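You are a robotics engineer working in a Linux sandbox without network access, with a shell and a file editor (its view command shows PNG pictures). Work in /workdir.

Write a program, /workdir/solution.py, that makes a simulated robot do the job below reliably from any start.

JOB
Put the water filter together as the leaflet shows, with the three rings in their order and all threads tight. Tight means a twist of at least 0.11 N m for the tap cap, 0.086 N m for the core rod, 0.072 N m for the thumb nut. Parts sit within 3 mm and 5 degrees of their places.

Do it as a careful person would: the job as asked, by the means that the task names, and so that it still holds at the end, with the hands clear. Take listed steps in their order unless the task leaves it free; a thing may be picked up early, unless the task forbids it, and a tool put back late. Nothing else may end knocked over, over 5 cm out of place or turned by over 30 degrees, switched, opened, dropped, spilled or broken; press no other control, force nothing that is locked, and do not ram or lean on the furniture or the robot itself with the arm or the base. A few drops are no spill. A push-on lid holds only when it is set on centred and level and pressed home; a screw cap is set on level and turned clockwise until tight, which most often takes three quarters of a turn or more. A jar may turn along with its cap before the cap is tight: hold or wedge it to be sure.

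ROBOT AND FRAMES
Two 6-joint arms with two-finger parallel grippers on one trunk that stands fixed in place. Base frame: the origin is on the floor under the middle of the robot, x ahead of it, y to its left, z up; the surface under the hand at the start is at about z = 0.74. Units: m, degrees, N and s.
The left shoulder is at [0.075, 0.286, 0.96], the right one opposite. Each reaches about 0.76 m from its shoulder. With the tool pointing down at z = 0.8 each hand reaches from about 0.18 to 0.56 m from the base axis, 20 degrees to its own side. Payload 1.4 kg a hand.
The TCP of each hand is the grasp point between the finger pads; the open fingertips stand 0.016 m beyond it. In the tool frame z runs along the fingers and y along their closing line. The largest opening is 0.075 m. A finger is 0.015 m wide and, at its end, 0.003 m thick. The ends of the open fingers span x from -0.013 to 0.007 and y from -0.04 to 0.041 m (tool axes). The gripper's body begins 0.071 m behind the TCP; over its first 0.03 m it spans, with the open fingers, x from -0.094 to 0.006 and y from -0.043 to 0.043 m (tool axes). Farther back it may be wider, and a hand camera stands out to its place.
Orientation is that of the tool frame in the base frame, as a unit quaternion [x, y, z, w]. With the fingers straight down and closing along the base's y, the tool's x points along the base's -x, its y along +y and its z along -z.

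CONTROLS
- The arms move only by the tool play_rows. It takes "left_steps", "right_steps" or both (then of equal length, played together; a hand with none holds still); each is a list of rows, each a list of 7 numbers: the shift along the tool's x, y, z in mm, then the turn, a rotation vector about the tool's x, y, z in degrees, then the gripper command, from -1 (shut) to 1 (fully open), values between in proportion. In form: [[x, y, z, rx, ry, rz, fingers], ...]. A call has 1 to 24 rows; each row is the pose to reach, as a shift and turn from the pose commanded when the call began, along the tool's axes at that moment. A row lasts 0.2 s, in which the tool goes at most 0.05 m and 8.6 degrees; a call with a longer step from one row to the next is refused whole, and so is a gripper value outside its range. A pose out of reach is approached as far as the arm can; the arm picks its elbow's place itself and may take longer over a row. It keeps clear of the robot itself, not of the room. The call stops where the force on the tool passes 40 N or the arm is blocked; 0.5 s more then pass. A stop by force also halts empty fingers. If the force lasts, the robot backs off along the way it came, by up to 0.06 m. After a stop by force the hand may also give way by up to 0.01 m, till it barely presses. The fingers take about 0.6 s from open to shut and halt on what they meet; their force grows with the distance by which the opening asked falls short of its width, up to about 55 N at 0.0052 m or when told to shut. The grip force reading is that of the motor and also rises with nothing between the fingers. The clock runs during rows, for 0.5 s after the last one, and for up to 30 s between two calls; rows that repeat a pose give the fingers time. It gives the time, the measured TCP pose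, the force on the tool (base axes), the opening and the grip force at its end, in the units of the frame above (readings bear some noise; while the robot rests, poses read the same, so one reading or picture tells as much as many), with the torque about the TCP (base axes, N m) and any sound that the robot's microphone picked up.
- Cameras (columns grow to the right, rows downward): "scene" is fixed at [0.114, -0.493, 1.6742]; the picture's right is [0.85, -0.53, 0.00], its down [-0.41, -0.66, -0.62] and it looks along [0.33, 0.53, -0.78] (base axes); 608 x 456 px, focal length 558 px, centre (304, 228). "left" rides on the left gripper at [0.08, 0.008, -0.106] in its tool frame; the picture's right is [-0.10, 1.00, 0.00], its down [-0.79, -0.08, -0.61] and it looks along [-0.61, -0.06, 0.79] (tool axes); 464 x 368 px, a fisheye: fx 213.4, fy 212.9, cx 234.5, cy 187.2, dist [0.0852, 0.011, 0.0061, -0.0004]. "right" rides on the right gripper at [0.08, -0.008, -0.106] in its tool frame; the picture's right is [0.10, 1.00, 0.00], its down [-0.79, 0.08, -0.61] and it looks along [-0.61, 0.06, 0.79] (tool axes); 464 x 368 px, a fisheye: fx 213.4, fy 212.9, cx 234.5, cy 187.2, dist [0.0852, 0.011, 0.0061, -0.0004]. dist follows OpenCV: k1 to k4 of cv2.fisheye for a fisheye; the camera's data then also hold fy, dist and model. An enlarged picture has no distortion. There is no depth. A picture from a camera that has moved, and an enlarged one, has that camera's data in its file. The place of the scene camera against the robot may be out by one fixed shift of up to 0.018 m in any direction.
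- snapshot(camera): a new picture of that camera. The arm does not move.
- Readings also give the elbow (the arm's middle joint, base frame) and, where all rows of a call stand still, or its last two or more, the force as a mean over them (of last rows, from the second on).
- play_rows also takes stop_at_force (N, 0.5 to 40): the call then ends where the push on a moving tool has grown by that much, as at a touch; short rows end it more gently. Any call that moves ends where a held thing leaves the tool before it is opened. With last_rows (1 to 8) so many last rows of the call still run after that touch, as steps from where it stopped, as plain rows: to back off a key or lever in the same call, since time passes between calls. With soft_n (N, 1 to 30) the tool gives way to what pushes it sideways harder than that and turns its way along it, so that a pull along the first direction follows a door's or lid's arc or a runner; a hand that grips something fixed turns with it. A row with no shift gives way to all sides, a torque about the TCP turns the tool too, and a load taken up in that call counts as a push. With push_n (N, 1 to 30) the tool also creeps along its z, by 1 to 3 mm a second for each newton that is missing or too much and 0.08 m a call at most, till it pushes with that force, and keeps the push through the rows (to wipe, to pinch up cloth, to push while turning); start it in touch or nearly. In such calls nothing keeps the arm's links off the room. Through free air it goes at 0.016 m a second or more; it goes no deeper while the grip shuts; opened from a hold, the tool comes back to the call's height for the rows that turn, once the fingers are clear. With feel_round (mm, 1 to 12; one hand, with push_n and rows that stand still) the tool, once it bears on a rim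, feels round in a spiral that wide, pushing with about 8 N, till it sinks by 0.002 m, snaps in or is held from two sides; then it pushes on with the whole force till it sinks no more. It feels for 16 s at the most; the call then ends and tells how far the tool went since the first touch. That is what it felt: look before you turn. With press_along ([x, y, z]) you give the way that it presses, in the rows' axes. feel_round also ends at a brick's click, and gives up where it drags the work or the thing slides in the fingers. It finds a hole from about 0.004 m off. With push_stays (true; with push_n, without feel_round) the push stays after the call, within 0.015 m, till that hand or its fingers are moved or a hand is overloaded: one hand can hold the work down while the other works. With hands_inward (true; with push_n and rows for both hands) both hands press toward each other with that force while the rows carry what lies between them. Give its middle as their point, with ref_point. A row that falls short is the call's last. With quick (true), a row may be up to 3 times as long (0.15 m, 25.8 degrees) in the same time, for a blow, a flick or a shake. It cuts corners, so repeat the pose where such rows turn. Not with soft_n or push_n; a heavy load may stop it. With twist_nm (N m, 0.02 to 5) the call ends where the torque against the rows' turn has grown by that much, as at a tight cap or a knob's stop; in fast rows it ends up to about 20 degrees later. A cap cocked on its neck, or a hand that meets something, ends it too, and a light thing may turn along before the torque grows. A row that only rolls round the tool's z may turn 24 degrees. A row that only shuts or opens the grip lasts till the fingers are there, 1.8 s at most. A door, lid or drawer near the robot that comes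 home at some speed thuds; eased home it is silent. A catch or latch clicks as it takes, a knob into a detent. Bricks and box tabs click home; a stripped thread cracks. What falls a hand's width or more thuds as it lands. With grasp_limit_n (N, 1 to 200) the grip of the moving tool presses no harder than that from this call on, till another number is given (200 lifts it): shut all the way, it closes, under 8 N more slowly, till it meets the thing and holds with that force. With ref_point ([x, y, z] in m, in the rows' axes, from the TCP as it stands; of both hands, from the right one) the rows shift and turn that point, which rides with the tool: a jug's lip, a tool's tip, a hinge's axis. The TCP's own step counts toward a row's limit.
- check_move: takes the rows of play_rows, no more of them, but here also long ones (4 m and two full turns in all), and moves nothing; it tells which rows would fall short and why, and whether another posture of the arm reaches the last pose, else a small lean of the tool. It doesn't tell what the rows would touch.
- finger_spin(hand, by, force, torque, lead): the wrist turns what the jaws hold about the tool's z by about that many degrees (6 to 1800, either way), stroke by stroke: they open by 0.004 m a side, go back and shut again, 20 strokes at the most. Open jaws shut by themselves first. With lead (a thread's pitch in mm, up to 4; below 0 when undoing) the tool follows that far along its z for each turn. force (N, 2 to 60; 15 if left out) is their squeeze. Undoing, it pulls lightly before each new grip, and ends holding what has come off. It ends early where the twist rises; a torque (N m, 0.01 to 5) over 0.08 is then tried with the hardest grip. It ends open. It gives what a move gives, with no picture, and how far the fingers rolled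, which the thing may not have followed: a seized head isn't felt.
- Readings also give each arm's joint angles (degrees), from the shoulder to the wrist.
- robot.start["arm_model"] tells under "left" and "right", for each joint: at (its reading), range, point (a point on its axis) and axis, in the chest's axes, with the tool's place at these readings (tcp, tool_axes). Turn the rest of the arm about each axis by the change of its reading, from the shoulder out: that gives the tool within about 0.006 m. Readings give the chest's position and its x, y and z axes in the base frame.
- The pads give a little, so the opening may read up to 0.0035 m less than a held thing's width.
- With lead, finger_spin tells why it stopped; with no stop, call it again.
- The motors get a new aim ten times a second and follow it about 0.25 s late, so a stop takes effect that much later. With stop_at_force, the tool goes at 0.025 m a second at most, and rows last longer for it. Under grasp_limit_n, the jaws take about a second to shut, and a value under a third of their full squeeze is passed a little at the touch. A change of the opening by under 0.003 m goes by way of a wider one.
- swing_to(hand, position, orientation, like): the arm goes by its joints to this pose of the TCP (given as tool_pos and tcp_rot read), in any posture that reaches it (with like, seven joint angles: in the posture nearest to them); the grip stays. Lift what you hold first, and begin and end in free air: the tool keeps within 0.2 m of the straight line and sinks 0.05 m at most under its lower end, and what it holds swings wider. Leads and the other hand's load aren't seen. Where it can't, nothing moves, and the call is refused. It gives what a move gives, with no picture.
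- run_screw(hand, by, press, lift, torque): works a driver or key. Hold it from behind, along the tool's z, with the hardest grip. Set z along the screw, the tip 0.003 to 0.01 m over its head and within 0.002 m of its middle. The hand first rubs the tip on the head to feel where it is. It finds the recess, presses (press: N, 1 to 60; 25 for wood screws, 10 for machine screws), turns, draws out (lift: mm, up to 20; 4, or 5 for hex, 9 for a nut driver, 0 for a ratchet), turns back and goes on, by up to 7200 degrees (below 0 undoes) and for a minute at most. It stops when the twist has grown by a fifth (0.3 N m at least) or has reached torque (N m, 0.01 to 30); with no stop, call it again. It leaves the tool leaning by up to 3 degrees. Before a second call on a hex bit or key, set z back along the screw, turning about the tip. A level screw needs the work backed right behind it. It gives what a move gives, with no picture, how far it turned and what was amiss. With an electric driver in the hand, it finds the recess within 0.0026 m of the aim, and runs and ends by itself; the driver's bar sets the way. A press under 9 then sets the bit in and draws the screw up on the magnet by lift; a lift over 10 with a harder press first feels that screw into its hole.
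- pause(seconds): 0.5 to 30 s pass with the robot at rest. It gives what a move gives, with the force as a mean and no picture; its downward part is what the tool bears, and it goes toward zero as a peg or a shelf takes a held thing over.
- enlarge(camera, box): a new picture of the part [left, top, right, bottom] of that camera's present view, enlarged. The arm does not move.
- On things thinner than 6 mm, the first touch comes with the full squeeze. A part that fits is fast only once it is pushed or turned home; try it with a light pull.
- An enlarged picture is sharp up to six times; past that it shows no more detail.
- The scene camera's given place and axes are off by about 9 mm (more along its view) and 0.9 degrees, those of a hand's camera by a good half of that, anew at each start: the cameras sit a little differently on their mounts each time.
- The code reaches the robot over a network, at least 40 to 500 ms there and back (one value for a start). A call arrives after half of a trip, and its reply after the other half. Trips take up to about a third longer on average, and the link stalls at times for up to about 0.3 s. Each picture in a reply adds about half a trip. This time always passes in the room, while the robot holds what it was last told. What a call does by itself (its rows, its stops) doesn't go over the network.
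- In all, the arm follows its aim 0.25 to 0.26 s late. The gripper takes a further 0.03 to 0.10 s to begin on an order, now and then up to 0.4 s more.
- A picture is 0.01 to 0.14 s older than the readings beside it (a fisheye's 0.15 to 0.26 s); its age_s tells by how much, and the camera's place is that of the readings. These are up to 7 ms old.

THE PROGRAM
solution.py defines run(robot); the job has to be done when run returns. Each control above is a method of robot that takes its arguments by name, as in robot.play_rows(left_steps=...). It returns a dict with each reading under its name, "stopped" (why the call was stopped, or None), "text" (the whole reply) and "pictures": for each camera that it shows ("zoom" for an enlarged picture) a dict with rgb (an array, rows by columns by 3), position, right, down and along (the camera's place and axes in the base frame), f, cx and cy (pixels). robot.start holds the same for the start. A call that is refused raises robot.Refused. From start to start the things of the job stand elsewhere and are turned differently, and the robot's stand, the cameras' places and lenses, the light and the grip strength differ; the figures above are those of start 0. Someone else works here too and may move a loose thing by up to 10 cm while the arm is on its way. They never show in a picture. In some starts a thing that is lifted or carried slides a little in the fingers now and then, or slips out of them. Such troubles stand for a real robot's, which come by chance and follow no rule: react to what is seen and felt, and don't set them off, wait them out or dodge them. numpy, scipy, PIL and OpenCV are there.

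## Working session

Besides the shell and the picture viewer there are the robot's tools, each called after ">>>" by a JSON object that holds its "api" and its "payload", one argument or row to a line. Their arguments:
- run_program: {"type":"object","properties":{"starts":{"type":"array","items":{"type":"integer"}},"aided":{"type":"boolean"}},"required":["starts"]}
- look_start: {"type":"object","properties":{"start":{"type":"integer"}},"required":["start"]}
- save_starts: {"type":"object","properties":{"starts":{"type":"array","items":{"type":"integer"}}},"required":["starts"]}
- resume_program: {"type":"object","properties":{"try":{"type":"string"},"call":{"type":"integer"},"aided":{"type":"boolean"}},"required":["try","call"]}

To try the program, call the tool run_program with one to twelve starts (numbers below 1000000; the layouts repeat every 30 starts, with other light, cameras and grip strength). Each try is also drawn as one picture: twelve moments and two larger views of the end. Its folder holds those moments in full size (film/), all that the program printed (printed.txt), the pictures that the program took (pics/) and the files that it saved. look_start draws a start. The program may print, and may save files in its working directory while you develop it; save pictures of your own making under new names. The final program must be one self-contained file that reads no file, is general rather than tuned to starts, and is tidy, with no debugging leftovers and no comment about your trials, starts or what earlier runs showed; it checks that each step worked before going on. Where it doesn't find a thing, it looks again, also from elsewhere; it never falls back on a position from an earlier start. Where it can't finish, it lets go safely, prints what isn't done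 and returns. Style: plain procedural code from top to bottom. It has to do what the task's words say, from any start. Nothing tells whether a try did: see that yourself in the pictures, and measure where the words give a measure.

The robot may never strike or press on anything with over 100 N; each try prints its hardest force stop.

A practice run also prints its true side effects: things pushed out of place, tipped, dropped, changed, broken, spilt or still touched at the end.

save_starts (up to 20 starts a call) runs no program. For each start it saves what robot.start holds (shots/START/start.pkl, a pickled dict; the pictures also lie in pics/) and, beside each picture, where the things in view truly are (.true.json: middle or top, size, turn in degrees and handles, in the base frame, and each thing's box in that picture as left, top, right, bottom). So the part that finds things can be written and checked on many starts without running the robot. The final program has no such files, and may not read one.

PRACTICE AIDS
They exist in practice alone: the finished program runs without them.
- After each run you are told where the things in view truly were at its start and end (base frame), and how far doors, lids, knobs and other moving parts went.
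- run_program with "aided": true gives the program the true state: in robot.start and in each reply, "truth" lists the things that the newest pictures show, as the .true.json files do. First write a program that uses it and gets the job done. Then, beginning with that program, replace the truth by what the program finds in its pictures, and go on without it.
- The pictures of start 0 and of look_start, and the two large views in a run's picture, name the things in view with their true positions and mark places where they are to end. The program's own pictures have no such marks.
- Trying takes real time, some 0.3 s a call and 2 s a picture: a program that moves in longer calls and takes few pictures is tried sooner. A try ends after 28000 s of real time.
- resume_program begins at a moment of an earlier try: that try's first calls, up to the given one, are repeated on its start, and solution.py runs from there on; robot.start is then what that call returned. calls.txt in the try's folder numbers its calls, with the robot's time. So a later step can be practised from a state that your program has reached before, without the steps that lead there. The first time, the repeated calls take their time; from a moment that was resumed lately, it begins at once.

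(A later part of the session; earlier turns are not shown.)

```bash
cd /workdir && cat prog/70_handle.py
```

```text
# ---------------------------------------------------------------- choosing grips

def grip(name, pitch, side=1):
    """The tool's pose on a part, in the part's frame. A wall may be taken on either side."""
    at = side * PART[name].get("wall", 0) * Y + PART[name]["tips"] * Z
    return shift(at) @ about(Y, 180 - pitch) @ shift(-TIP)


def height(name):
    return corners(model_of(name))[:, 2].max()


def hover(name):
    """How far the hand rises from a part to be clear above it."""
    return max(35, height(name) - PART[name]["tips"] + 15)


def merit(hand, poses, rise, gap, obstacles, margin=1):
    """How good each tool pose is, from there up by rise: 2 at best, below 0 where it is out of reach or collides."""
    q = joints_for(hand, np.array([shift(z * Z) @ poses for z in (0, rise / 2, rise)]))
    room = joint_room(q).min(0)
    clear = np.full(room.shape, -10.0)
    if (room > 2).any():
        clear[room > 2] = clearance(hand, q[:, room > 2], gap, obstacles, home(other_hand(hand))).min(0)
    wrist = (q[0, ..., 4] / 90) ** 2 + (q[0, ..., 5] / 120) ** 2
    value = np.minimum(room / 15, 1) * 0.6 + np.minimum(clear / 8, 1) + 0.4 - 0.2 * wrist
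    return np.where((room > 2) & (clear > margin), value, -10)


def blind(hand, poses, target, obstacles):
    """For each tool pose, whether something stands between its camera and the target."""
    line = np.linspace(place(poses @ arms[hand]["mount"]), target, 12)
    gaps = [gap_to_body(hand, line - place(arms[hand]["base"]))] + [gap_to(*thing, line, 0) for thing in obstacles]
    return np.min(gaps, (0, 1)) < 8


def shunned(poses, step):
    """For each tool pose, how much it is like those with which this step has failed."""
    return sum(0.6 * (poses[..., :3, 1] @ across) ** 4 for failed, across in job["misses"] if failed == step)


def from_rim(T, poses, gap):
    """For each tool pose, how far the fingertips keep from the trays' rims, on the side where the part stands."""
    tips = np.array([place(poses @ shift(TIP + [x, y, 0])) for x in (-8, 8) for y in (-gap / 2 - 2, gap / 2 + 2)])
    return ((ground(tips) + 2) * np.sign(ground(place(T)[None]))).min(0)


def from_tank(poses, gap):
    """For each tool pose, how far the hand keeps from the tank."""
    balls = hand_balls(gap)
    centres = place(poses[..., None, :, :] @ shift(balls[:, :3]))
    return gap_to(model_of("tank"), things["tank"]["pose"], centres, balls[:, 3]).min(-1)


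def tops_rim(name, T):
    """Whether the part stands on a tray and is tall enough to be taken above the rim."""
    return ground(place(T)[None])[0] < 0 and height(name) > RIM + 6


def pick_merit(hand, name, T, grips, gap):
    """The merit of each grip, from each side, on a part that stands there.

    The camera should see the part, the fingers should keep off the trays' rims, and the hand well off the tank."""
    poses = T @ about(Z, YAWS) @ grips[:, None]
    value = merit(hand, poses, hover(name), gap, others(name) + [(model_of(name), T)] * (name == "tank"))
    if name != "tank" and stands(T):
        value -= np.clip(14 - from_tank(shift(hover(name) * Z) @ poses, gap), 0, 10) / 12
    if PART[name]["tips"] < RIM and stands(T):
        value -= np.clip(12 - from_rim(T, poses, gap), 0, 6 if tops_rim(name, T) else 20) / 8
    value -= 0.8 * blind(hand, shift(hover(name) * Z) @ poses, apply(T, height(name) / 2 * Z), others(name))
    reach = np.linalg.norm((place(T) - place(arms[hand]["base"]))[:2])
    return value - shunned(poses, "take " + name) - max(reach - 450, 0) / 1000


def swing_room(hand, name, grips):
    """For each grip and side, how far the hand can turn round the part on its thread: clockwise and back."""
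    poses = shift(apply(things["tank"]["pose"], seat_of(name) + 3 * Z)) @ about(Z, YAWS) @ grips[:, None]
    free = merit(hand, poses, 4, PART[name]["width"] + 12, others(name), margin=6.5) > 0
    return np.array([np.cumprod([np.roll(free, way * k, 1) for k in range(1, 19)], 0).sum(0) for way in (1, -1)]) * 10


def fit_merit(hand, name, grips):
    """The merit of each grip, from each side, for putting the part in its place on the tank.

    A thread needs room to turn, and the camera must not look at the tap through the tank."""
    part, tank = PART[name], things["tank"]["pose"]
    poses = shift(apply(tank, seat_of(name))) @ about(Z, YAWS) @ grips[:, None]
    rise = max(part["meets"][0] + 14 - part["seat"], hover(name))
    value = merit(hand, shift(6 * Z) @ poses, rise - 6, part["width"] + 12, others(name))
    if name in ON_TAP:
        value -= 2 * blind(hand, poses, apply(tank, seat_of(name)), [(PIECES["tank"][:1], tank)])
    if name in THREAD:
        value -= np.interp(swing_room(hand, name, grips).min(0), [0, 50, 90], [2.2, 0.5, 0])
    return value


def choose_grip(name, goal_merit):
    """The merit, hand, opening and grip that are best both for taking the part and for where it is to go."""
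    best = (-np.inf,)
    for hand in HANDS:
        for side in (-1, 1) if "wall" in PART[name] else (1,):
            grips = grip(name, PITCHES, side)
            ahead = goal_merit(hand, name, grips).max(1) - ((PITCHES - 21) / 35) ** 2
            for spare in (11, 19):
                gap = PART[name]["width"] + spare
                T = shift(place(things[name]["pose"]))
                value = pick_merit(hand, name, T, grips, gap) + ahead[:, None] + spare / 50
                i, k = np.unravel_index(value.argmax(), value.shape)
                if value[i, k] > best[0]:
                    best = value[i, k], hand, gap, about(Z, YAWS[k]) @ grips[i]
                    note = (PITCHES[i], YAWS[k], side, ahead[i])  #DEV
    log("  grip", name, *best[:3], "pitch, yaw, side, ahead", *note)  #DEV
    return best


# ---------------------------------------------------------------- taking and setting down

def sight(hand, name):
    """Look closely at a loose part; its pose, or None if it is not where it was."""
    thing, model, covers = things[name], model_of(name), others(name)
    view = look(hand, around(name, thing["pose"], 16))
    T = search(view, model, thing["pose"], 12, (-6, 0, 6), covers)
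    T, score, cov = fit([view], model, T, (4, 1, 3), covers=covers)
    share = 1 if name == "tank" else colour_share(view, name, T, covers)[0]
    log("  sight", name, place(T) - place(thing["pose"]), turn_to_upright(T), score, share)  #DEV
    keep("sight " + name, [view], T=T)  #DEV
    if score < 0.35 or score * share ** 0.5 < 0.25 or np.linalg.norm(place(T) - place(thing["pose"])) > 18:
        thing.update(state="lost", mark=None)
        assign([look(hand)], [name], 0.4)
        return None
    if np.linalg.norm(place(T) - place(thing["pose"])) > 8:
        thing["mark"] = None
    thing.update(state="loose", pose=at_rest(T))
    if stands(T):
        note_sighting(view, name, T, cov)
        calibrate()
    return camera_at(hand, view["q"]) @ inverse(view["pose"]) @ T


def shut(hand, name, T, held):
    """Close the fingers, with this grip, on the part that stands at T."""
    play(hand, [arms[hand]["aim"]], 0, grasp_limit_n=PART[name].get("force", 24))
    log("  shut", name, arms[hand]["gap"], job["reply"][hand + "_gripper_force"], truly(name))  #DEV
    load = inverse(tool_at(hand)) @ at_rest(T)
    load[1, 3] = inverse(held)[1, 3]
    arms[hand]["load"] = (name, load)
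    things[name].update(state="held", mark=None)
    if not holds(hand, name):
        raise RuntimeError("the fingers missed the " + name)


def rise(hand, mm):
    T = tool_at(hand)
    slide(hand, between(T, shift(mm * Z) @ T, 14))


def take(name, hand, gap, held):
    """Take hold of a part with this grip."""
    rest(other_hand(hand))
    job["misses"].append(("take " + name, held[:3, 1]))
    travel(hand, shift(place(things[name]["pose"]) + hover(name) * Z) @ held, gap)
    T = sight(hand, name)
    if T is None:
        raise RuntimeError("the " + name + " is not where it was")
    goal = shift(place(T)) @ held
    creep(hand, shift((height(name) - PART[name]["tips"] + 6) * Z) @ goal, 3.0, 3)
    if stands(T) and tops_rim(name, T) and from_rim(T, goal, gap) < 8:
        goal = shift(max(RIM - PART[name]["tips"], 0) * Z) @ goal
    creep(hand, goal, 1.5, 3)
    if tool_at(hand)[2, 3] > goal[2, 3] + 3.5:
        rise(hand, hover(name))
        raise RuntimeError("the fingers do not get down beside the " + name)
    shut(hand, name, T, held)
    job["misses"].pop()


def unload(hand):
    """Note the held part as standing where it is; the opening that frees it."""
    name = arms[hand]["load"][0]
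    things[name].update(pose=at_rest(held_pose(hand)), state="loose")
    arms[hand].update(load=None, droop=0)
    return PART[name]["width"] + 12


def let_go(hand):
    """Ease the arm, open the fingers and lift them clear."""
    name = arms[hand]["load"][0]
    play(hand, [arms[hand]["q"]] * 3, [0, 0, unload(hand)], quick=True)
    rise(hand, hover(name))


def lift_clear(hand):
    """Lift the held part straight up off the table, or off the tank."""
    name, at = arms[hand]["load"][0], place(held_pose(hand))
    on_tank = np.linalg.norm((at - apply(things["tank"]["pose"], seat_of(name)))[:2]) < 20
    short = TABLE + (PART[name]["meets"][0] + 14 if on_tank else 28) - at[2]
    if short > 2:
        rise(hand, short)


def held_pose(hand):
    return tool_at(hand) @ arms[hand]["load"][1]


def carry_tank(site):
    """Lift the tank a little by its column and set it down at the site."""
    T, best = things["tank"]["pose"], (0,)
    spin = heading(site[:3, 0]) - heading(T[:3, 0])
    for hand in HANDS:
        grips = grip("tank", PITCHES)
        here = pick_merit(hand, "tank", shift(place(T)), grips, 34)
        there = pick_merit(hand, "tank", shift(place(site)) @ about(Z, spin), grips, 34)
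        i, k = np.unravel_index((here + there).argmax(), here.shape)
        if here[i, k] + there[i, k] > best[0]:
            best = here[i, k] + there[i, k], hand, 34, about(Z, YAWS[k]) @ grips[i]
            log("  tank grip", *best[:3], PITCHES[i], YAWS[k])  #DEV
    if best[0] <= 0:
        raise RuntimeError("the tank is out of reach")
    hand = best[1]
    take("tank", *best[1:])
    start, end, up = tool_at(hand), site @ inverse(arms[hand]["load"][1]), shift(12 * Z)
    slide(hand, between(start, up @ start, 3.1), press=-TANK_WEIGHT * np.linspace(0.25, 1, 4))
    log("  lifted", place(tool_at(hand)) - place(start), truly("tank"))  #DEV
    slide(hand, between(up @ start, up @ end, 14, 6), press=-TANK_WEIGHT)
    log("  over", place(tool_at(hand)) - place(end), truly("tank"))  #DEV
    slide(hand, between(up @ end, end, 1.6), press=TANK_WEIGHT * np.linspace(-1, 0.2, 8))
    log("  down", place(tool_at(hand)) - place(end), truly("tank"))  #DEV
    let_go(hand)
    things["tank"]["pose"] = on_table(things["tank"]["pose"])
    stand_back(hand)
    see_tank([look(hand)])


def free_spot(name, hand, keep_out):
    """The handiest place on bare table for this hand to set a part down."""
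    grid = table_grid(10)
    room = ground(grid) + 15
    for model, T in others(name) + keep_out:
        for piece, at in model:
            tall = max(z for _, z in SECTION[piece])
            room = np.minimum(room, np.linalg.norm((grid - apply(T, at))[..., :2], axis=2) - radius(piece) - tall / 3)
    reach = np.linalg.norm((grid - place(arms[hand]["base"]))[..., :2], axis=2)
    cost = (np.linalg.norm(grid - place(things[name]["pose"]), axis=2) / 4 + np.maximum(np.abs(reach - 370) - 70, 0)
            + 3 * np.maximum(280 - grid[..., 0], 0) + np.interp(room - radius(name), [-100, 35, 90], [3000, 50, 0]))
    return shift([*grid.reshape(-1, 3)[cost.argmin(), :2], TABLE])


def set_down(hand, name, spot):
    """Stand the held part on the table."""
    held, gap = upright_hold(hand, spot), PART[name]["width"] + 14
    lift_clear(hand)
    goal = spot @ about(Z, YAWS[pick_merit(hand, name, spot, held[None], gap)[0].argmax()]) @ held
    travel(hand, shift(22 * Z) @ goal)
    creep(hand, shift(10 * Z) @ goal, 3, 1)
    slide(hand, between(shift(10 * Z) @ goal, shift(-3 * Z) @ goal, 4))
    let_go(hand)
    if sight(hand, name) is None:
        raise RuntimeError("the " + name + " does not stand where it was set down")


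def empty(hand):
    """Stand what the hand holds on the table, or leave it on its thread."""
    if arms[hand]["load"]:
        name = arms[hand]["load"][0]
        if name == "tank":
            rise(hand, TABLE - held_pose(hand)[2, 3])
        if name == "tank" or job["turned"] or not holds(hand, name):
            let_go(hand)
        else:
            set_down(hand, name, free_spot(name, hand, []))


def park(name, keep_out):
    """Move a part to a free place that is easy to reach."""
    places = {hand: free_spot(name, hand, keep_out) for hand in HANDS}
    gap = PART[name]["width"] + 14
    favour = {"left": 0, "right": 1.5 if name in ON_TAP else 0.3}
    value, hand, *how = choose_grip(name, lambda h, _, grips: pick_merit(h, name, places[h], grips, gap) + favour[h])
    if value < 0:
        raise RuntimeError("the " + name + " is out of reach")
    log("  park", name, hand, place(places[hand]))  #DEV
    take(name, hand, *how)
    set_down(hand, name, places[hand])


def tank_way(site):
    """The room that the tank needs on its way to the site."""
    return [(model_of("tank"), T) for T in between(things["tank"]["pose"], site, 15, 8)]


def in_the_way(site):
    """The loose parts that have to make room before the tank can go to the site."""
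    found = []
    for name, thing in things.items():
        spare = [np.linalg.norm((place(thing["pose"]) - apply(T, at))[:2]) - radius(piece) - radius(name)
                 for model, T in tank_way(site) for piece, at in model]
        if name != "tank" and (min(spare) < 18 or spare[-1] < 35):
            found.append(name)
    return found


def choose_site():
    """Where the tank is best worked on: on bare table near both arms, with its tap to the right."""
    grid = table_grid(10)
    left, right = (np.linalg.norm((grid - place(arms[hand]["base"]))[..., :2], axis=2) for hand in HANDS)
    cost = (np.interp(np.maximum(left, right), [420, 540, 1000], [0, 120, 3000]) + 2 * np.maximum(385 - grid[..., 0], 0)
            + 5 * np.maximum(370 - right, 0) + 3 * np.maximum(100 - ground(grid), 0)
            + 20 * np.maximum(85 - ground(grid), 0)).ravel()
    sites = []
    for k in np.argsort(cost)[:30]:
        at = np.r_[grid.reshape(-1, 3)[k, :2], TABLE]
        site = shift(at) @ about(Z, -100)
        sites.append((cost[k] + 25 * len(in_the_way(site)), site))
    return min(sites, key=lambda pair: pair[0])[1]


def hemmed_in(site):
    """The loose parts that would be hard to take and fit with the tank at the site."""
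    start, things["tank"]["pose"] = things["tank"]["pose"], site
    found = []
    for name in list(PART)[1:]:
        near = np.linalg.norm(place(things[name]["pose"]) - place(site)) < 200
        if (near or name in ON_TAP) and choose_grip(name, fit_merit)[0] < 3:
            found.append(name)
        job["fitted"].append(name)
    things["tank"]["pose"], job["fitted"] = start, []
    return found


def place_tank():
    """Bring the tank to where both hands can reach its top."""
    for hand in HANDS:
        empty(hand)
    site = choose_site()
    log("site", place(site), in_the_way(site))  #DEV
    for name in dict.fromkeys(in_the_way(site) + hemmed_in(site)):
        park(name, tank_way(site))
    if len(between(things["tank"]["pose"], site, 20, 8)) > 1:
        carry_tank(site)
```

```bash
cd /workdir && cat prog/80_fit.py
```

```text
# ---------------------------------------------------------------- fitting

def fit_tank(views, T, covers):
    """Fit the tank roughly in the first picture, a whole one, then in all; its pose and how well it fits."""
    T = fit(views[:1], model_of("tank"), T, (8, 0.05, 0.7), (3, 2), covers)[0]
    return fit(views, model_of("tank"), T, (5, 0.5, 0.7), (3, 2, 1.2, 0.8), covers)[:2]


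def fit_tap(views, T, covers):
    """The tank's pose, turned a little if its tap shows clearly better there, and how well the tap shows."""
    best = T, tap_score(views, T, covers)
    for spin in (2, -2, 5, -5, 9, -9, 13, -13, 17, -17):
        if best[1] > 0.5:
            break
        turned = fit_tank(views, T @ about(Z, spin), covers)[0]
        score = tap_score(views, turned, covers)
        if score > max(best[1] + 0.1, 0.36):
            best = turned, score
    log("  see tap", heading(T[:3, 0]), heading(best[0][:3, 0]), best[1]) if spin != 2 else 0  #DEV
    return best


def tank_in(views, covers=()):
    """The tank's pose as these pictures of one hand show it, or None."""
    covers, found, best = [*covers, *others("tank")], None, 0.28
    for reach in (16, 35, 110):
        T = search_table(views[0], model_of("tank"), things["tank"]["pose"], reach, covers)
        T, score = fit_tank(views, T, covers)
        log("  see tank", place(T) - place(things["tank"]["pose"]), turn_to_upright(T), heading(T[:3, 0]), score)  #DEV
        if score > best + 0.02 and lean(T) < 4 and abs(T[2, 3] - TABLE) < 12:
            found, best = T, score
        if best > 0.52:
            break
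    if found is not None and "cap" not in job["fitted"]:
        found, score = fit_tap(views, found, covers)
        if score < 0.28 and not job["fitted"]:
            return None
    if found is not None:
        things["tank"].update(pose=on_table(found), state="loose", mark=None)
    return found


def see_tank(views, covers=()):
    T = tank_in(views, covers)
    if T is None:
        keep("lost tank", views)  #DEV
        things["tank"]["state"] = "lost"
        raise RuntimeError("the tank is not where it was")
    return T


def off_centre(hand, name, T):
    """How far a part at this pose lies from midway between the fingers, along their closing line."""
    y = apply(inverse(tool_at(hand)) @ T, PART[name]["tips"] * Z)[1]
    return (y - np.sign(y) * PART[name].get("wall", 0)) * tool_at(hand)[:3, 1]


def see_in_hand(view, hand, name):
    """The held part's pose as the picture shows it, and how well; it may have slid or swung in the fingers."""
    model, known, tips = model_of(name), held_pose(hand), tool_at(hand) @ shift(TIP)
    swings = tips @ about(Y, np.array([0, -6, 6, -13, 13, -22, 22])) @ inverse(tips)
    found = [fit([view], model, known, (2, 2, 0.01), (3, 2, 1.2, 0.8))]
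    for slid in (0, -12, 12, -24):
        for T in swings @ shift(-off_centre(hand, name, known)) @ known @ shift(slid * Z):
            T = search(view, model, T, 10, (-6, 0, 6), sideways=10 if "wall" in PART[name] else 2)
            found.append(fit([view], model, T, (3, 3, 0.01)))
        if max(score for _, score, _ in found) > 0.5:
            break
    odd = [lean(inverse(known) @ T) + np.linalg.norm(place(T) - place(known))
           + 5 * np.linalg.norm(off_centre(hand, name, T)) for T, _, _ in found]
    return found[np.argmax([score for _, score, _ in found] - np.array(odd) / 200)][:2]


def line_up(hand, name):
    """Look at the held part and at its place together; the tank's pose as this hand sees it."""
    close = around(name, held_pose(hand), 8)
    views = [look(hand), look(hand, np.vstack([close, close - 25 * Z]))]
    T, score = see_in_hand(views[1], hand, name)
    log("  line up", name, "in hand", place(T) - place(held_pose(hand)), turn_to_upright(T), score)  #DEV
    if score < 0.3:
        keep("unseen " + name, views)  #DEV
        raise RuntimeError("the " + name + " is not seen in the fingers")
    arms[hand]["load"] = (name, inverse(tool_at(hand)) @ T)
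    tank = see_tank(views, [(model_of(name), T)])
    log("  seen", off_seat(hand, name, tank), truly(name))  #DEV
    keep("line " + name, views, T=T, tank=tank)  #DEV
    return tank


def upright_hold(hand, tank):
    """The tool's pose, turned no more than it takes, that stands the held part at the origin parallel to the tank."""
    T = held_pose(hand)
    return swung(T, tank) @ shift(-place(T)) @ tool_at(hand)


def off_seat(hand, name, tank):
    """The held part's offset from the axis of its place, and its height on the tank."""
    return place(inverse(tank) @ held_pose(hand)) - seat_of(name) * [1, 1, 0]


def over_seat(hand, name, tank, level):
    """The tool pose that holds the part on the axis of its place, at this height on the tank."""
    return shift(apply(tank, seat_of(name) * [1, 1, 0] + level * Z)) @ upright_hold(hand, tank)


def lower(hand, name, tank, level, mm):
    """Lower the held part along that axis; whether it got down to this height."""
    start, end = (over_seat(hand, name, tank, z) for z in (off_seat(hand, name, tank)[2], level))
    slide(hand, between(start, end, mm))
    log("  lower", level, off_seat(hand, name, tank), truly(name))  #DEV
    return off_seat(hand, name, tank)[2] < level + 3.5


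def skid(hand):
    """How far the soft arm lets the held part skid sideways for each mm by which something holds it up."""
    arm = arms[hand]
    at = place(tool_at(hand, arm["links"] + np.eye(7, 6)) @ arm["load"][1])
    per_degree = at[:6] - at[6]
    give = per_degree[:, 2] / STIFFNESS @ per_degree
    return give / give[2] - Z


def enter(hand, name, mouth, bottom):
    """Line the held part up with the narrow place at this height and lead it in.

    Where it catches, try anew, each time a little farther aside."""
    for _ in range(8):
        tank = line_up(hand, name)
        tries = things[name]["tries"] = things[name].get("tries", -1) + 1
        aside = about(Z, yaw_of(hand) + 137.5 * tries)[:3, 0] * 0.9 * max(tries % 12 - 1, 0) ** 0.5
        aim = shift(aside - skid(hand)) @ tank
        creep(hand, over_seat(hand, name, aim, mouth + 3), 1.0, 4)
        log("  above", "(0, 0)" * (tries < 2) or tries, off_seat(hand, name, tank), truly(name), "skid", *skid(hand)[:2])  #DEV
        if lower(hand, name, aim, max(mouth - 7, bottom - 0.5), 2.5):
            return tank
        keep("stuck " + name, [look(hand, around(name, held_pose(hand), 15))])  #DEV
        slide(hand, between(tool_at(hand), over_seat(hand, name, tank, mouth + 5), 3))
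    raise RuntimeError("the " + name + " does not go into its place")


def circling(T, width):
    """Poses that circle out from this one by so many mm, and back."""
    return shift(about(Z, np.arange(16) * 60)[:, :3, 0] * width * np.sin(np.linspace(0.3, np.pi, 16))[:, None]) @ T


def bring(hand, name):
    """Carry the held part to above its place; the tank's pose as the hand sees it there."""
    tank = things["tank"]["pose"]
    held = upright_hold(hand, tank)
    lift_clear(hand)
    value = fit_merit(hand, name, held[None])[0]
    if value.max() < -2:
        set_down(hand, name, free_spot(name, hand, []))
        raise RuntimeError("the " + name + " has slid in the fingers")
    above = shift(apply(tank, seat_of(name) * [1, 1, 0] + (PART[name]["meets"][0] + 16) * Z)) @ about(Z, YAWS) @ held
    goal = above[np.argmax(value - shunned(above, "bring " + name))]
    job["misses"].append(("bring " + name, goal[:3, 1]))
    travel(hand, goal)
    tank = line_up(hand, name)
    job["misses"].pop()
    return tank


def insert(hand, name):
    """Carry the held part to the tank and lower it into its place, or onto its thread."""
    meets, bottom, tank = PART[name]["meets"], PART[name]["seat"] + thread_left(name), bring(hand, name)
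    creep(hand, over_seat(hand, name, tank, meets[0] + 5), 2, 2)
    if len(meets) > 1 and not lower(hand, name, tank, meets[1] + 7, 6):
        raise RuntimeError("the " + name + " catches on the way to its place")
    tank = enter(hand, name, meets[-1], bottom)
    for shake in (0, 2, 4):
        if shake:
            slide(hand, circling(over_seat(hand, name, tank, off_seat(hand, name, tank)[2] + 1), shake))
        if off_seat(hand, name, tank)[2] < bottom + 2 or lower(hand, name, tank, bottom, 6):
            slide(hand, [over_seat(hand, name, tank, bottom - 0.5)] * 2, press=2.5)
            log("  pressed", off_seat(hand, name, tank), truly(name))  #DEV
            return
    keep("stuck " + name, [look(hand), look(hand, around(name, held_pose(hand), 20))])  #DEV
    if name in THREAD or off_seat(hand, name, tank)[2] > min(bottom + 6, meets[-1] - 3):
        raise RuntimeError("the " + name + " does not go all the way down")


def thread_left(name):
    """How far the part still has to sink on its thread."""
    _, pitch, length = THREAD.get(name, (0, 0, 0))
    return np.clip(length - job["turned"], 0, length) * pitch / 360


def on_thread(name, tank):
    return shift(apply(tank, seat_of(name) + thread_left(name) * Z))


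def see_on_tank(hand, name):
    """Pictures of the part in its place, and the tank's pose as they show it."""
    T = on_thread(name, things["tank"]["pose"])
    views = [look(hand), look(hand, around(name, T, 20))]
    return views, see_tank(views, [(model_of(name), T)])


def yaw_of(hand):
    return heading(tool_at(hand)[:3, 1]) - 90


def room_to_turn(hand, name, way, given=0):
    """For each pitch, how far the hand can go on round the part, clockwise (1) or back (-1), the first degrees given."""
    side = round((yaw_of(hand) - way * given - YAWS[0]) / 10)
    room = swing_room(hand, name, grip(name, PITCHES))[int(way < 0), :, side % len(YAWS)]
    return np.minimum(room + way * (yaw_of(hand) - YAWS[0] - 10 * side), 180)


def room_ahead(hand, name, way, given=0):
    return room_to_turn(hand, name, way, given)[np.abs(PITCHES - pitch_of(tool_at(hand))).argmin()]


def regrip(hand, name, way):
    """Open the fingers, swing back round the part as far as there is room, and take hold of it anew."""
    arm, change = arms[hand], np.abs(PITCHES - pitch_of(tool_at(hand)))
    rooms = room_to_turn(hand, name, -way, 20)
    best = np.where(change < 12, rooms + room_to_turn(hand, name, way) - 2 * change, -np.inf).argmax()
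    back = yaw_of(hand) + way * np.linspace(0, rooms[best], int(rooms[best] / 18) + 2)
    held = about(Z, back) @ grip(name, PITCHES[best])
    aims = [arm["q"]] * 3 + list(aims_for(hand, shift(place(held_pose(hand))) @ held))
    follow(hand, aims, [0] + [unload(hand)] * (len(aims) - 1))
    renew_aim(hand)
    T = on_thread(name, see_on_tank(hand, name)[1])
    if np.linalg.norm(place(T) - place(things[name]["pose"])) > 18:
        rise(hand, hover(name))
        raise RuntimeError("the " + name + " is no longer between the fingers")
    creep(hand, T @ held[-1], 1.5, 2)
    shut(hand, name, T, held[-1])


def stroke(hand, name, angle, press, **options):
    """Turn the held part clockwise, pressing down, and lead it back to where it first stood; False at a stop."""
    steps = np.linspace(0, angle, int(abs(angle) / 13) + 3)[1:]
    centre, end = place(held_pose(hand)), yaw_of(hand) - angle
    back = np.clip(job["axis"] - centre[:2], -7, 7) * max(abs(angle), 60) / 140
    path = centre + np.outer(steps / angle, [*back, -angle * THREAD[name][1] / 360])
    aims = aims_for(hand, shift(path) @ about(Z, -steps) @ shift(-centre) @ tool_at(hand), press)
    ran = play(hand, aims, quick=True, **options)
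    job["turned"] += angle - (yaw_of(hand) - end + 180) % 360 + 180
    log("  stroke", job["turned"], ran, job["reply"][hand + "_ft_torque"][2], job["axis"] - centre[:2], place(held_pose(hand)) - path[-1], round(pitch_of(tool_at(hand))), "ax", np.cross(place(tool_at(hand)) - place(held_pose(hand)), job["reply"][hand + "_wrist_force"])[2] / 1000, truly(name))  #DEV
    if not holds(hand, name):
        raise RuntimeError("the fingers have lost the " + name)
    return ran


def wind(hand, name, angle, press, **options):
    """Turn the held part by so many degrees clockwise, stroke by stroke; a stop ends it early."""
    way, goal = np.sign(angle), job["turned"] + angle
    for _ in range(int(abs(angle) / 20) + 1):
        size = way * (goal - job["turned"])
        if size < 5:
            return
        room = room_ahead(hand, name, way)
        if room < min(size, 15):
            regrip(hand, name, way)
            room = room_ahead(hand, name, way, 20)
        if not stroke(hand, name, way * min(size, room), press, **options):
            return


def stays_on(hand, name):
    """Whether the thread holds the held part against a light pull."""
    start = tool_at(hand)
    slide(hand, between(start, shift(8 * Z) @ start, 3))
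    lifted = off_seat(hand, name, line_up(hand, name))[2] - PART[name]["seat"] - thread_left(name)
    log("  pull", lifted, place(tool_at(hand)) - place(start), truly(name))  #DEV
    if lifted > 3.5:
        job["turned"] = 0
        return False
    slide(hand, between(tool_at(hand), start, 2))
    return True


def start_thread(hand, name):
    """Settle the held part level on its thread, give it its first turn, and see that the thread has caught it."""
    down = over_seat(hand, name, line_up(hand, name), PART[name]["seat"] + thread_left(name) - 0.5)
    slide(hand, [*between(tool_at(hand), down, 2, 2), *circling(down, 3)], press=2.5)
    log("  settled", off_seat(hand, name, things["tank"]["pose"]), truly(name))  #DEV
    job["axis"] = place(held_pose(hand))[:2]
    stroke(hand, name, max(room_ahead(hand, name, 1), 10), 2.5)
    if not stays_on(hand, name):
        raise RuntimeError("the thread has not caught the " + name)


def bite(hand, name):
    """Turn the held part a little; the twist that this met, as a multiple of a tight one.

    Pressing down keeps the tank from turning, but pressing on the tap would tip it. So a cap that drags the tank
    along counts as twice as tight as it has to be."""
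    before = things["tank"]["pose"]
    wind(hand, name, 8, 2 if name == "cap" else 8)
    twist = job["reply"][hand + "_ft_torque"][2] - IDLE_TWIST
    if name == "cap" and turn_of(before @ inverse(see_on_tank(hand, name)[1]))[2] > 4:
        return 2
    return twist / THREAD[name][0]


def screw(hand, name):
    """Turn the held part clockwise, at last in short bites, until several of them in a row find it tight."""
    length, firm = THREAD[name][2], []
    log("  wind", name)  #DEV
    if job["turned"] == 0:
        start_thread(hand, name)
    while len(firm) < 2 or len(firm) < 5 and firm[-1] < 1.7:
        if job["turned"] > length + 450:
            raise RuntimeError("the " + name + " does not get tight")
        if job["turned"] < length - 40 and not firm:
            wind(hand, name, length - 30 - job["turned"], 2, twist_nm=0.15)
        tightness = bite(hand, name)
        firm = firm + [tightness] if tightness > 1 else []
    if job["turned"] < length - 90:
        unscrew(hand, name)
        raise RuntimeError("the " + name + " was cocked on its thread")


def unscrew(hand, name):
    """Turn the held part back until a light pull lifts it off its thread."""
    for beyond in (30, 120, 240):
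        wind(hand, name, -beyond - job["turned"], -1, twist_nm=0.4)
        if not stays_on(hand, name):
            return
    raise RuntimeError("the " + name + " does not come off its thread")


def sits(hand, name):
    """Whether the hand's pictures show the part in its place; if it has hung up above that, note where."""
    views, tank = see_on_tank(hand, name)
    covers, seat, best = [(model_of("tank"), tank)], tank @ shift(seat_of(name)), (0, None)
    for up in range(0, PART[name]["meets"][0] - PART[name]["seat"] + 6, 5):
        T, score, _ = fit(views, model_of(name), seat @ shift(up * Z), (2, 3, 0.01), covers=covers)
        share = colour_share(views[0], name, T, covers)[0]
        if score > best[0] and score * share ** 0.5 > 0.25:
            best = score, T
        log("  sits", name, place(inverse(seat) @ T), turn_to_upright(T), score, share, truly(name)) if up == 0 or best[0] == score else 0  #DEV
        if best[0] > 0.45:
            break
    keep("done " + name, views, tank=tank, T=T)  #DEV
    score, T = best
    if score < 0.3:
        things[name]["state"] = "lost"
        return False
    things[name].update(pose=shift(place(T)), state="loose")
    return np.abs(place(inverse(seat) @ T)).max() < 3.5 and lean(inverse(seat) @ T) < 4


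def stand_back(hand):
    """Go to where the camera sees the whole tank."""
    at = place(things["tank"]["pose"]) + max(height("tank") + 70, 280) * Z
    out = (at - place(arms[hand]["base"])) * [1, 1, 0]
    T = shift(at - 110 * unit(out)) @ about(Z, heading(out)) @ about(Y, 154)
    travel(hand, T, None if arms[hand]["load"] else WIDE_OPEN)


def pick_up(name):
    """Take a part so that it can be fitted; from an awkward place it is moved to a better one first."""
    fresh = stands(things[name]["pose"])
    if fresh:
        job["turned"] = 0
    elif job["turned"]:
        things[name]["pose"] = on_thread(name, things["tank"]["pose"])
    value, *how = choose_grip(name, fit_merit)
    if fresh and value < 2.5:
        park(name, [])
        value, *how = choose_grip(name, fit_merit)
    if value < 0:
        raise RuntimeError("no hand can fit the " + name)
    take(name, *how)


def put_on(name):
    """Take a part, fit it and see that it sits."""
    if things[name]["state"] != "held":
        pick_up(name)
    hand = next(hand for hand in HANDS if arms[hand]["load"])
    if job["turned"] == 0:
        insert(hand, name)
    if name in THREAD:
        screw(hand, name)
    let_go(hand)
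    if name == "lid" or name not in THREAD and not sits(hand, name):
        stand_back(hand)
        if not sits(hand, name):
            raise RuntimeError("the " + name + " does not sit in its place")
    job["fitted"].append(name)
    job["turned"] = 0
    del things[name]
```

```bash
cd /workdir && cat prog/85_run.py prog/90_dev.py tools/build.py exp/full.py
```

```text
# ---------------------------------------------------------------- the job

def find_again(name):
    """Look for a lost part with both hands, the nearer one first: all over the table, and in its place."""
    last = place(things[name]["pose"])
    for hand in sorted(HANDS, key=lambda hand: np.linalg.norm(place(arms[hand]["base"]) - last)):
        rest(other_hand(hand))
        if name == "tank" and "deck" in job["fitted"]:
            stand_back(hand)
            tank_in([look(hand)])
        elif last[2] > TABLE + 40 and not arms[hand]["load"]:
            stand_back(hand)
            sits(hand, name)
        if things[name]["state"] == "lost":
            assign(look_round(hand), [name], 0.25)
        if things[name]["state"] != "lost":
            return
    raise RuntimeError("the " + name + " is nowhere in sight")


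def recover():
    """After a mishap, free the hands that have lost their load and find what is lost."""
    for hand in HANDS:
        if arms[hand]["load"] and not holds(hand, arms[hand]["load"][0]):
            name = arms[hand]["load"][0]
            let_go(hand)
            things[name]["state"] = "lost"
            sight(hand, name)
        elif arms[hand]["load"] and things["tank"]["state"] == "lost":
            if job["turned"]:
                let_go(hand)
            else:
                lift_clear(hand)
    for name in list(things):
        if things[name]["state"] == "lost":
            find_again(name)


def persist(step, *what):
    """Do a step, and try it again where something goes wrong, every third time with a new grip."""
    for tries in range(1, 10):
        try:
            recover()
            for hand in HANDS if tries in (4, 7) else ():
                empty(hand)
            return step(*what)
        except (RuntimeError, job["robot"].Refused) as trouble:
            log("TROUBLE", trouble)  #DEV
            keep("trouble")  #DEV
            if tries == 9:
                raise


def withdraw(hand):
    """Leave this hand empty and clear of the work."""
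    for _ in range(3):
        try:
            empty(hand)
            return rest(hand)
        except (RuntimeError, job["robot"].Refused) as trouble:
            reason = str(trouble)
    print("The " + hand + " hand is not at rest because " + reason + ".")


def run(robot):
    set_up(robot)
    try:
        persist(survey)
        keep("mapped")  #DEV
        persist(place_tank)
        keep("carried")  #DEV
        for name in list(PART)[1:]:
            persist(put_on, name)
            log("DONE", name, truly(name))  #DEV
    except (RuntimeError, robot.Refused) as trouble:
        print("Stopped because " + str(trouble) + ". Not fitted:", ", ".join(list(PART)[1 + len(job["fitted"]):]))
    for hand in HANDS:
        withdraw(hand)


import pickle, sys, time, traceback, base64, zlib
np.set_printoptions(precision=1, suppress=True, linewidth=200)
NM={'tap plunger':'plunger','tap cap':'cap','thumb nut':'nut','core rod':'rod','mineral ring':'red ring','sand ring':'yellow ring','carbon ring':'black ring','gasket':'gasket','end plate':'plate','ceramic sleeve':'sleeve','filter deck':'deck','filter lid':'lid','upper tank':'upper tank','lower tank':'tank'}
DEV={'n':0,'truth':{},'f':None,'t':0,'k':0}
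def true_pose(t):
    p=np.array(t['centre'])*1000;p[2]=t['foot_top_z'][0]*1000
    if t['name']=='lower tank':return shift(p)@about(Z,t['yaw']-90)@shift(-23*X)
    return shift(p)
def truly(n):
    t=DEV['truth'].get(n)
    if not t:return ''
    k=DEV['truth']['tank']
    return f"T {place(inverse(true_pose(k))@true_pose(t))-seat_of(n)*[1,1,0]} rel {(t['yaw']-k['yaw'])%360:.0f} tilt {t['tilt']} tank {place(true_pose(k))[:2].round().astype(int)} {k['yaw']:.0f}/{k['tilt']}"
def log(*a):
    print(f"[{DEV['n']} {DEV['t']:.0f}]",*[round(float(x),2) if isinstance(x,(float,np.floating)) else x for x in a],file=DEV['f'],flush=True)
def state():
    return dict(job={k:v for k,v in job.items() if k!='robot'},arms={h:dict(a,lens=dict(a['lens'],rgb=None)) for h,a in arms.items()},things=things,truth=DEV['truth'],n=DEV['n'])
def keep(tag,views=(),**more):
    pickle.dump(dict(state(),views=[dict({k:x for k,x in v.items() if k not in('soft',)},rgb=cv2.imencode('.png',v['rgb'])[1],mask=cv2.imencode('.png',v['mask'])[1]) for v in views],**more),open(f"k{DEV['n']:04d}_{tag.replace(' ','_')}.pkl",'wb'))
class Spy:
    def __init__(s,r):s.r=r;s.start=r.start;s.Refused=r.Refused;s.see(r.start)
    def see(s,r):
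        for t in r.get('truth',[]):
            if t['name'] in NM:DEV['truth'][NM[t['name']]]=t
        DEV['t']=r.get('time',DEV['t'])
    def __getattr__(s,name):
        def f(**kw):
            r=getattr(s.r,name)(**kw);DEV['n']+=1;s.see(r)
            ex=[l for l in r['text'].split('\n') if not l.startswith(('left_','right_','time','chest','taken','left joints','right joints')) and 'times; it' not in l]
            if (ex or r['stopped']) and name!='check_move':log('  ##',name,ex)
            return r
        return f
def run(robot):
    DEV['f']=open('out.txt','w');t0=time.time();robot=Spy(robot)
    try:
        if STATE:
            st=min(pickle.loads(zlib.decompress(base64.b64decode(STATE))),key=lambda d:sum(np.linalg.norm(np.subtract(d['job']['reply'][h+'_tool_pos'],robot.start[h+'_tool_pos'])) for h in HANDS));job.update(st['job'],robot=robot);arms.update(st['arms']);things.update(st['things']);DEV['n']=st['n'];DEV['truth']={**st['truth'],**DEV['truth']}
        experiment(robot)
    except Exception:
        log(traceback.format_exc());keep('crash')
    log('real',time.time()-t0,'cpu',time.process_time())
# build.py EXP.py [state.pkl ...] -> dev solution.py (state chosen by tool position) ; build.py final -> clean solution.py
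import sys,glob,pickle,zlib,base64
src=''.join(open(f).read() for f in sorted(glob.glob('/workdir/prog/[0-8]*.py')))
if sys.argv[1]=='final':
    src=''.join(l for l in src.splitlines(True) if not l.rstrip().endswith('#DEV'))
else:
    st='';ds=[]
    for f in sys.argv[2:]:
        d=pickle.load(open(f,'rb'));d.pop('views',None);ds.append(d);print(f,'resume at call',d['n'])
    if ds:st=base64.b64encode(zlib.compress(pickle.dumps(ds))).decode()
    src=src.replace('def run(robot):','def run_job(robot):')+open('/workdir/prog/90_dev.py').read()+f'STATE={st!r}\n'+open(sys.argv[1]).read()
compile(src,'s','exec');open('/workdir/solution.py','w').write(src);print(len(src.splitlines()),'lines')
def experiment(robot):
    run_job(robot)
```

```bash
cd /workdir && for s in 34 37; do echo == $s; grep -v creep runs/032_start$s/out.txt | grep -v candidate | tail -n 32 | cut -c1-330; done; grep -h DROP runs/032_*/out.txt
```

```text
== 34
[75 130]   grip cap 2.38 left 51 pitch, yaw, side, ahead 21 -80 1 0.0
[78 135]   sight cap [-2.3  1.2  0.5] [-0.3  0.4] 0.81 0.97
[81 140]   shut cap 31.0 30.4 T [106.6  74.    0. ] rel 353 tilt 0 tank [450 -30] -95/0
[83 144]   ## play_rows ["left hand out of reach, approached as far as the arm can: row 7 (row 7: the arm would meet the robot's body; short by 0.004 m and 6.0 degrees)"]
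[83 144] FAIL cap the left hand was stopped on its way
[90 153]   sight cap [-0.6 -0.9  0.5] [-0.3  0.2] 0.82 0.98
[90 153]   grip nut 2.33 right 49 pitch, yaw, side, ahead 21 -10 1 0.0
[94 161]   sight nut [ 0.2 -0.   1.1] [-0.2 -1.5] 0.7 1.0
[97 166]   shut nut 29.2 26.3 T [-115.3  399.5    0. ] rel 302 tilt 0 tank [450 -30] -95/0
[100 172]   ## play_rows ['stops so far: 1, the hardest at 51 N', 'stopped in row 1 (right hand): the force on the tool passed its limit at 51 N (the readings are from after the stop); the commanded pose is now the measured one']
[101 175]   ## play_rows ['stops so far: 1, the hardest at 51 N']
[102 176]   ## play_rows ['right hand out of reach, approached as far as the arm can: row 1 (row 1: joint 4, 6 at its end (1 is at the shoulder); short by 0.024 m and 5.0 degrees)', 'stops so far: 1, the hardest at 51 N']
[102 176] FAIL nut the right hand was stopped on its way
[103 177]   ## play_rows ['right hand out of reach, approached as far as the arm can: row 1 (row 1: joint 4, 6 at its end (1 is at the shoulder); short by 0.02 m and 3.0 degrees)', 'stops so far: 1, the hardest at 51 N']
[103 177] Traceback (most recent call last):
  File "solution.py", line 1988, in run
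    experiment(robot)
    ~~~~~~~~~~^^^^^^^
  File "solution.py", line 2011, in experiment
    rest(other_hand(hand));keep('round '+hand,look_round(hand))
    ~~~~^^^^^^^^^^^^^^^^^^
  File "solution.py", line 1087, in rest
    travel(hand, home(hand))
    ~~~~~~^^^^^^^^^^^^^^^^^^
  File "solution.py", line 958, in travel
    follow(hand, [*aims, goal], gap)
    ~~~~~~^^^^^^^^^^^^^^^^^^^^^^^^^^
  File "solution.py", line 881, in follow
    raise RuntimeError("the " + hand + " hand was stopped on its way")
RuntimeError: the right hand was stopped on its way

[103 177] real 356.8 cpu 46.19
== 37
    travel(hand,G[m.argmax()]);play(hand,[arms[hand]['aim']]*2,WIDE_OPEN);let_go(hand);things[name]['state']='lost'
    ~~~~~~^^^^^^^^^^^^^^^^^^^^
  File "solution.py", line 958, in travel
    follow(hand, [*aims, goal], gap)
    ~~~~~~^^^^^^^^^^^^^^^^^^^^^^^^^^
  File "solution.py", line 881, in follow
    raise RuntimeError("the " + hand + " hand was stopped on its way")
RuntimeError: the right hand was stopped on its way

During handling of the above exception, another exception occurred:

Traceback (most recent call last):
  File "solution.py", line 1988, in run
    experiment(robot)
    ~~~~~~~~~~^^^^^^^
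  File "solution.py", line 2009, in experiment
    for h in HANDS:empty(h)
                   ~~~~~^^^
  File "solution.py", line 1409, in empty
    set_down(hand, name, free_spot(name, hand, []))
    ~~~~~~~~^^^^^^^^^^^^^^^^^^^^^^^^^^^^^^^^^^^^^^^
  File "solution.py", line 1392, in set_down
    travel(hand, shift(22 * Z) @ goal)
    ~~~~~~^^^^^^^^^^^^^^^^^^^^^^^^^^^^
  File "solution.py", line 958, in travel
    follow(hand, [*aims, goal], gap)
    ~~~~~~^^^^^^^^^^^^^^^^^^^^^^^^^^
  File "solution.py", line 881, in follow
    raise RuntimeError("the " + hand + " hand was stopped on its way")
RuntimeError: the right hand was stopped on its way

[77 123] real 282.13 cpu 47.78
[53 78] DROP plunger [364.  -56.5 821.9] [0.393, -0.114, 0.75] 90
[67 97] DROP rod [ 424.8 -247.8  826.3] [0.491, -0.301, 0.752] 90
[80 116] DROP sleeve [ 448.2 -133.5  815.8] [0.38, -0.228, 0.771] 90
[94 136] DROP cap [ 387.7 -404.8  820.3] [0.344, -0.449, 0.753] 180
[108 157] DROP nut [277.3   4.7 811.3] [0.274, 0.016, 0.755] 90
[53 93] DROP plunger [ 393.9 -131.8  818.2] [0.396, -0.109, 0.746] 90
[65 113] DROP rod [ 443.5 -331.3  818.6] [0.409, -0.339, 0.752] 90
[77 134] DROP sleeve [297.2  17.6 829.6] [0.091, 0.16, 0.073] 90
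[90 157] DROP cap [ 370.7 -470.9  822.3] [0.5, -0.417, 0.756] 90
[102 179] DROP nut [ 326.9 -325.2  815.6] [0.334, -0.308, 0.759] 90
[53 88] DROP plunger [366.6 126.6 820.9] [0.467, 0.149, 0.746] 90
[68 111] DROP rod [ 553.2 -222.5  814. ] [0.454, -0.181, 0.752] 90
[83 139] DROP sleeve [537.6 -33.4 812.6] [0.529, -0.083, 0.772] 90
[96 162] DROP cap [ 620.7 -349.5  809. ] [0.596, -0.318, 0.753] 180
[109 184] DROP nut [383.7  43.9 813.1] [0.333, 0.021, 0.75] 180
[50 90] DROP plunger [ 272.6 -160.8  821.1] [0.272, -0.177, 0.75] 90
[62 110] DROP rod [ 452.7 -326.2  815.2] [0.412, -0.337, 0.761] 90
[75 130] DROP sleeve [ 469.6 -277.7  811. ] [0.409, -0.274, 0.772] 90
[59 87] DROP plunger [ 319.3 -184.   823.1] [0.333, -0.2, 0.75] 90
[73 105] DROP rod [ 502.5 -324.8  815.5] [0.457, -0.332, 0.772] 89
[85 125] DROP sleeve [ 378.3 -128.5  820.6] [0.379, -0.181, 0.772] 90
[99 146] DROP cap [ 378.2 -503.7  820.4] [0.39, -0.441, 0.753] 180
[111 165] DROP nut [ 385.2 -339.2  812.5] [0.386, -0.34, 0.754] 0
[50 82] DROP plunger [ 367.  -192.9  821.3] [0.392, -0.207, 0.75] 90
[64 102] DROP rod [ 535.6 -313.6  810.7] [0.512, -0.336, 0.761] 77
    try:hand=drop(name,k);rest(hand);look(hand);log('DROP',name,place(things[name]['pose']),DEV['truth'][name]['centre'],DEV['truth'][name]['tilt'])
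[50 87] DROP plunger [ 367.4 -443.2  821.6] [0.468, -0.391, 0.746] 90
[64 111] DROP rod [ 463.6 -250.7  820.9] [0.421, -0.291, 0.754] 87
[78 133] DROP sleeve [ 556.1 -327.8  818.5] [0.444, -0.283, 0.772] 90
[92 157] DROP cap [ 391.3 -385.5  820.2] [0.325, -0.44, 0.753] 180
[104 180] DROP nut [ 453.8 -144.5  809.4] [0.364, -0.108, 0.759] 90
[53 79] DROP plunger [ 470.6 -301.6  819.7] [0.438, -0.315, 0.75] 90
[65 96] DROP rod [ 503.8 -334.5  816.5] [0.461, -0.336, 0.752] 90
[77 113] DROP sleeve [ 395.2 -167.9  815.6] [0.364, -0.194, 0.781] 69
[91 134] DROP cap [ 481.5 -469.4  821. ] [0.492, -0.417, 0.753] 180
[103 153] DROP nut [ 419.3 -269.4  814.6] [0.418, -0.278, 0.759] 90
```

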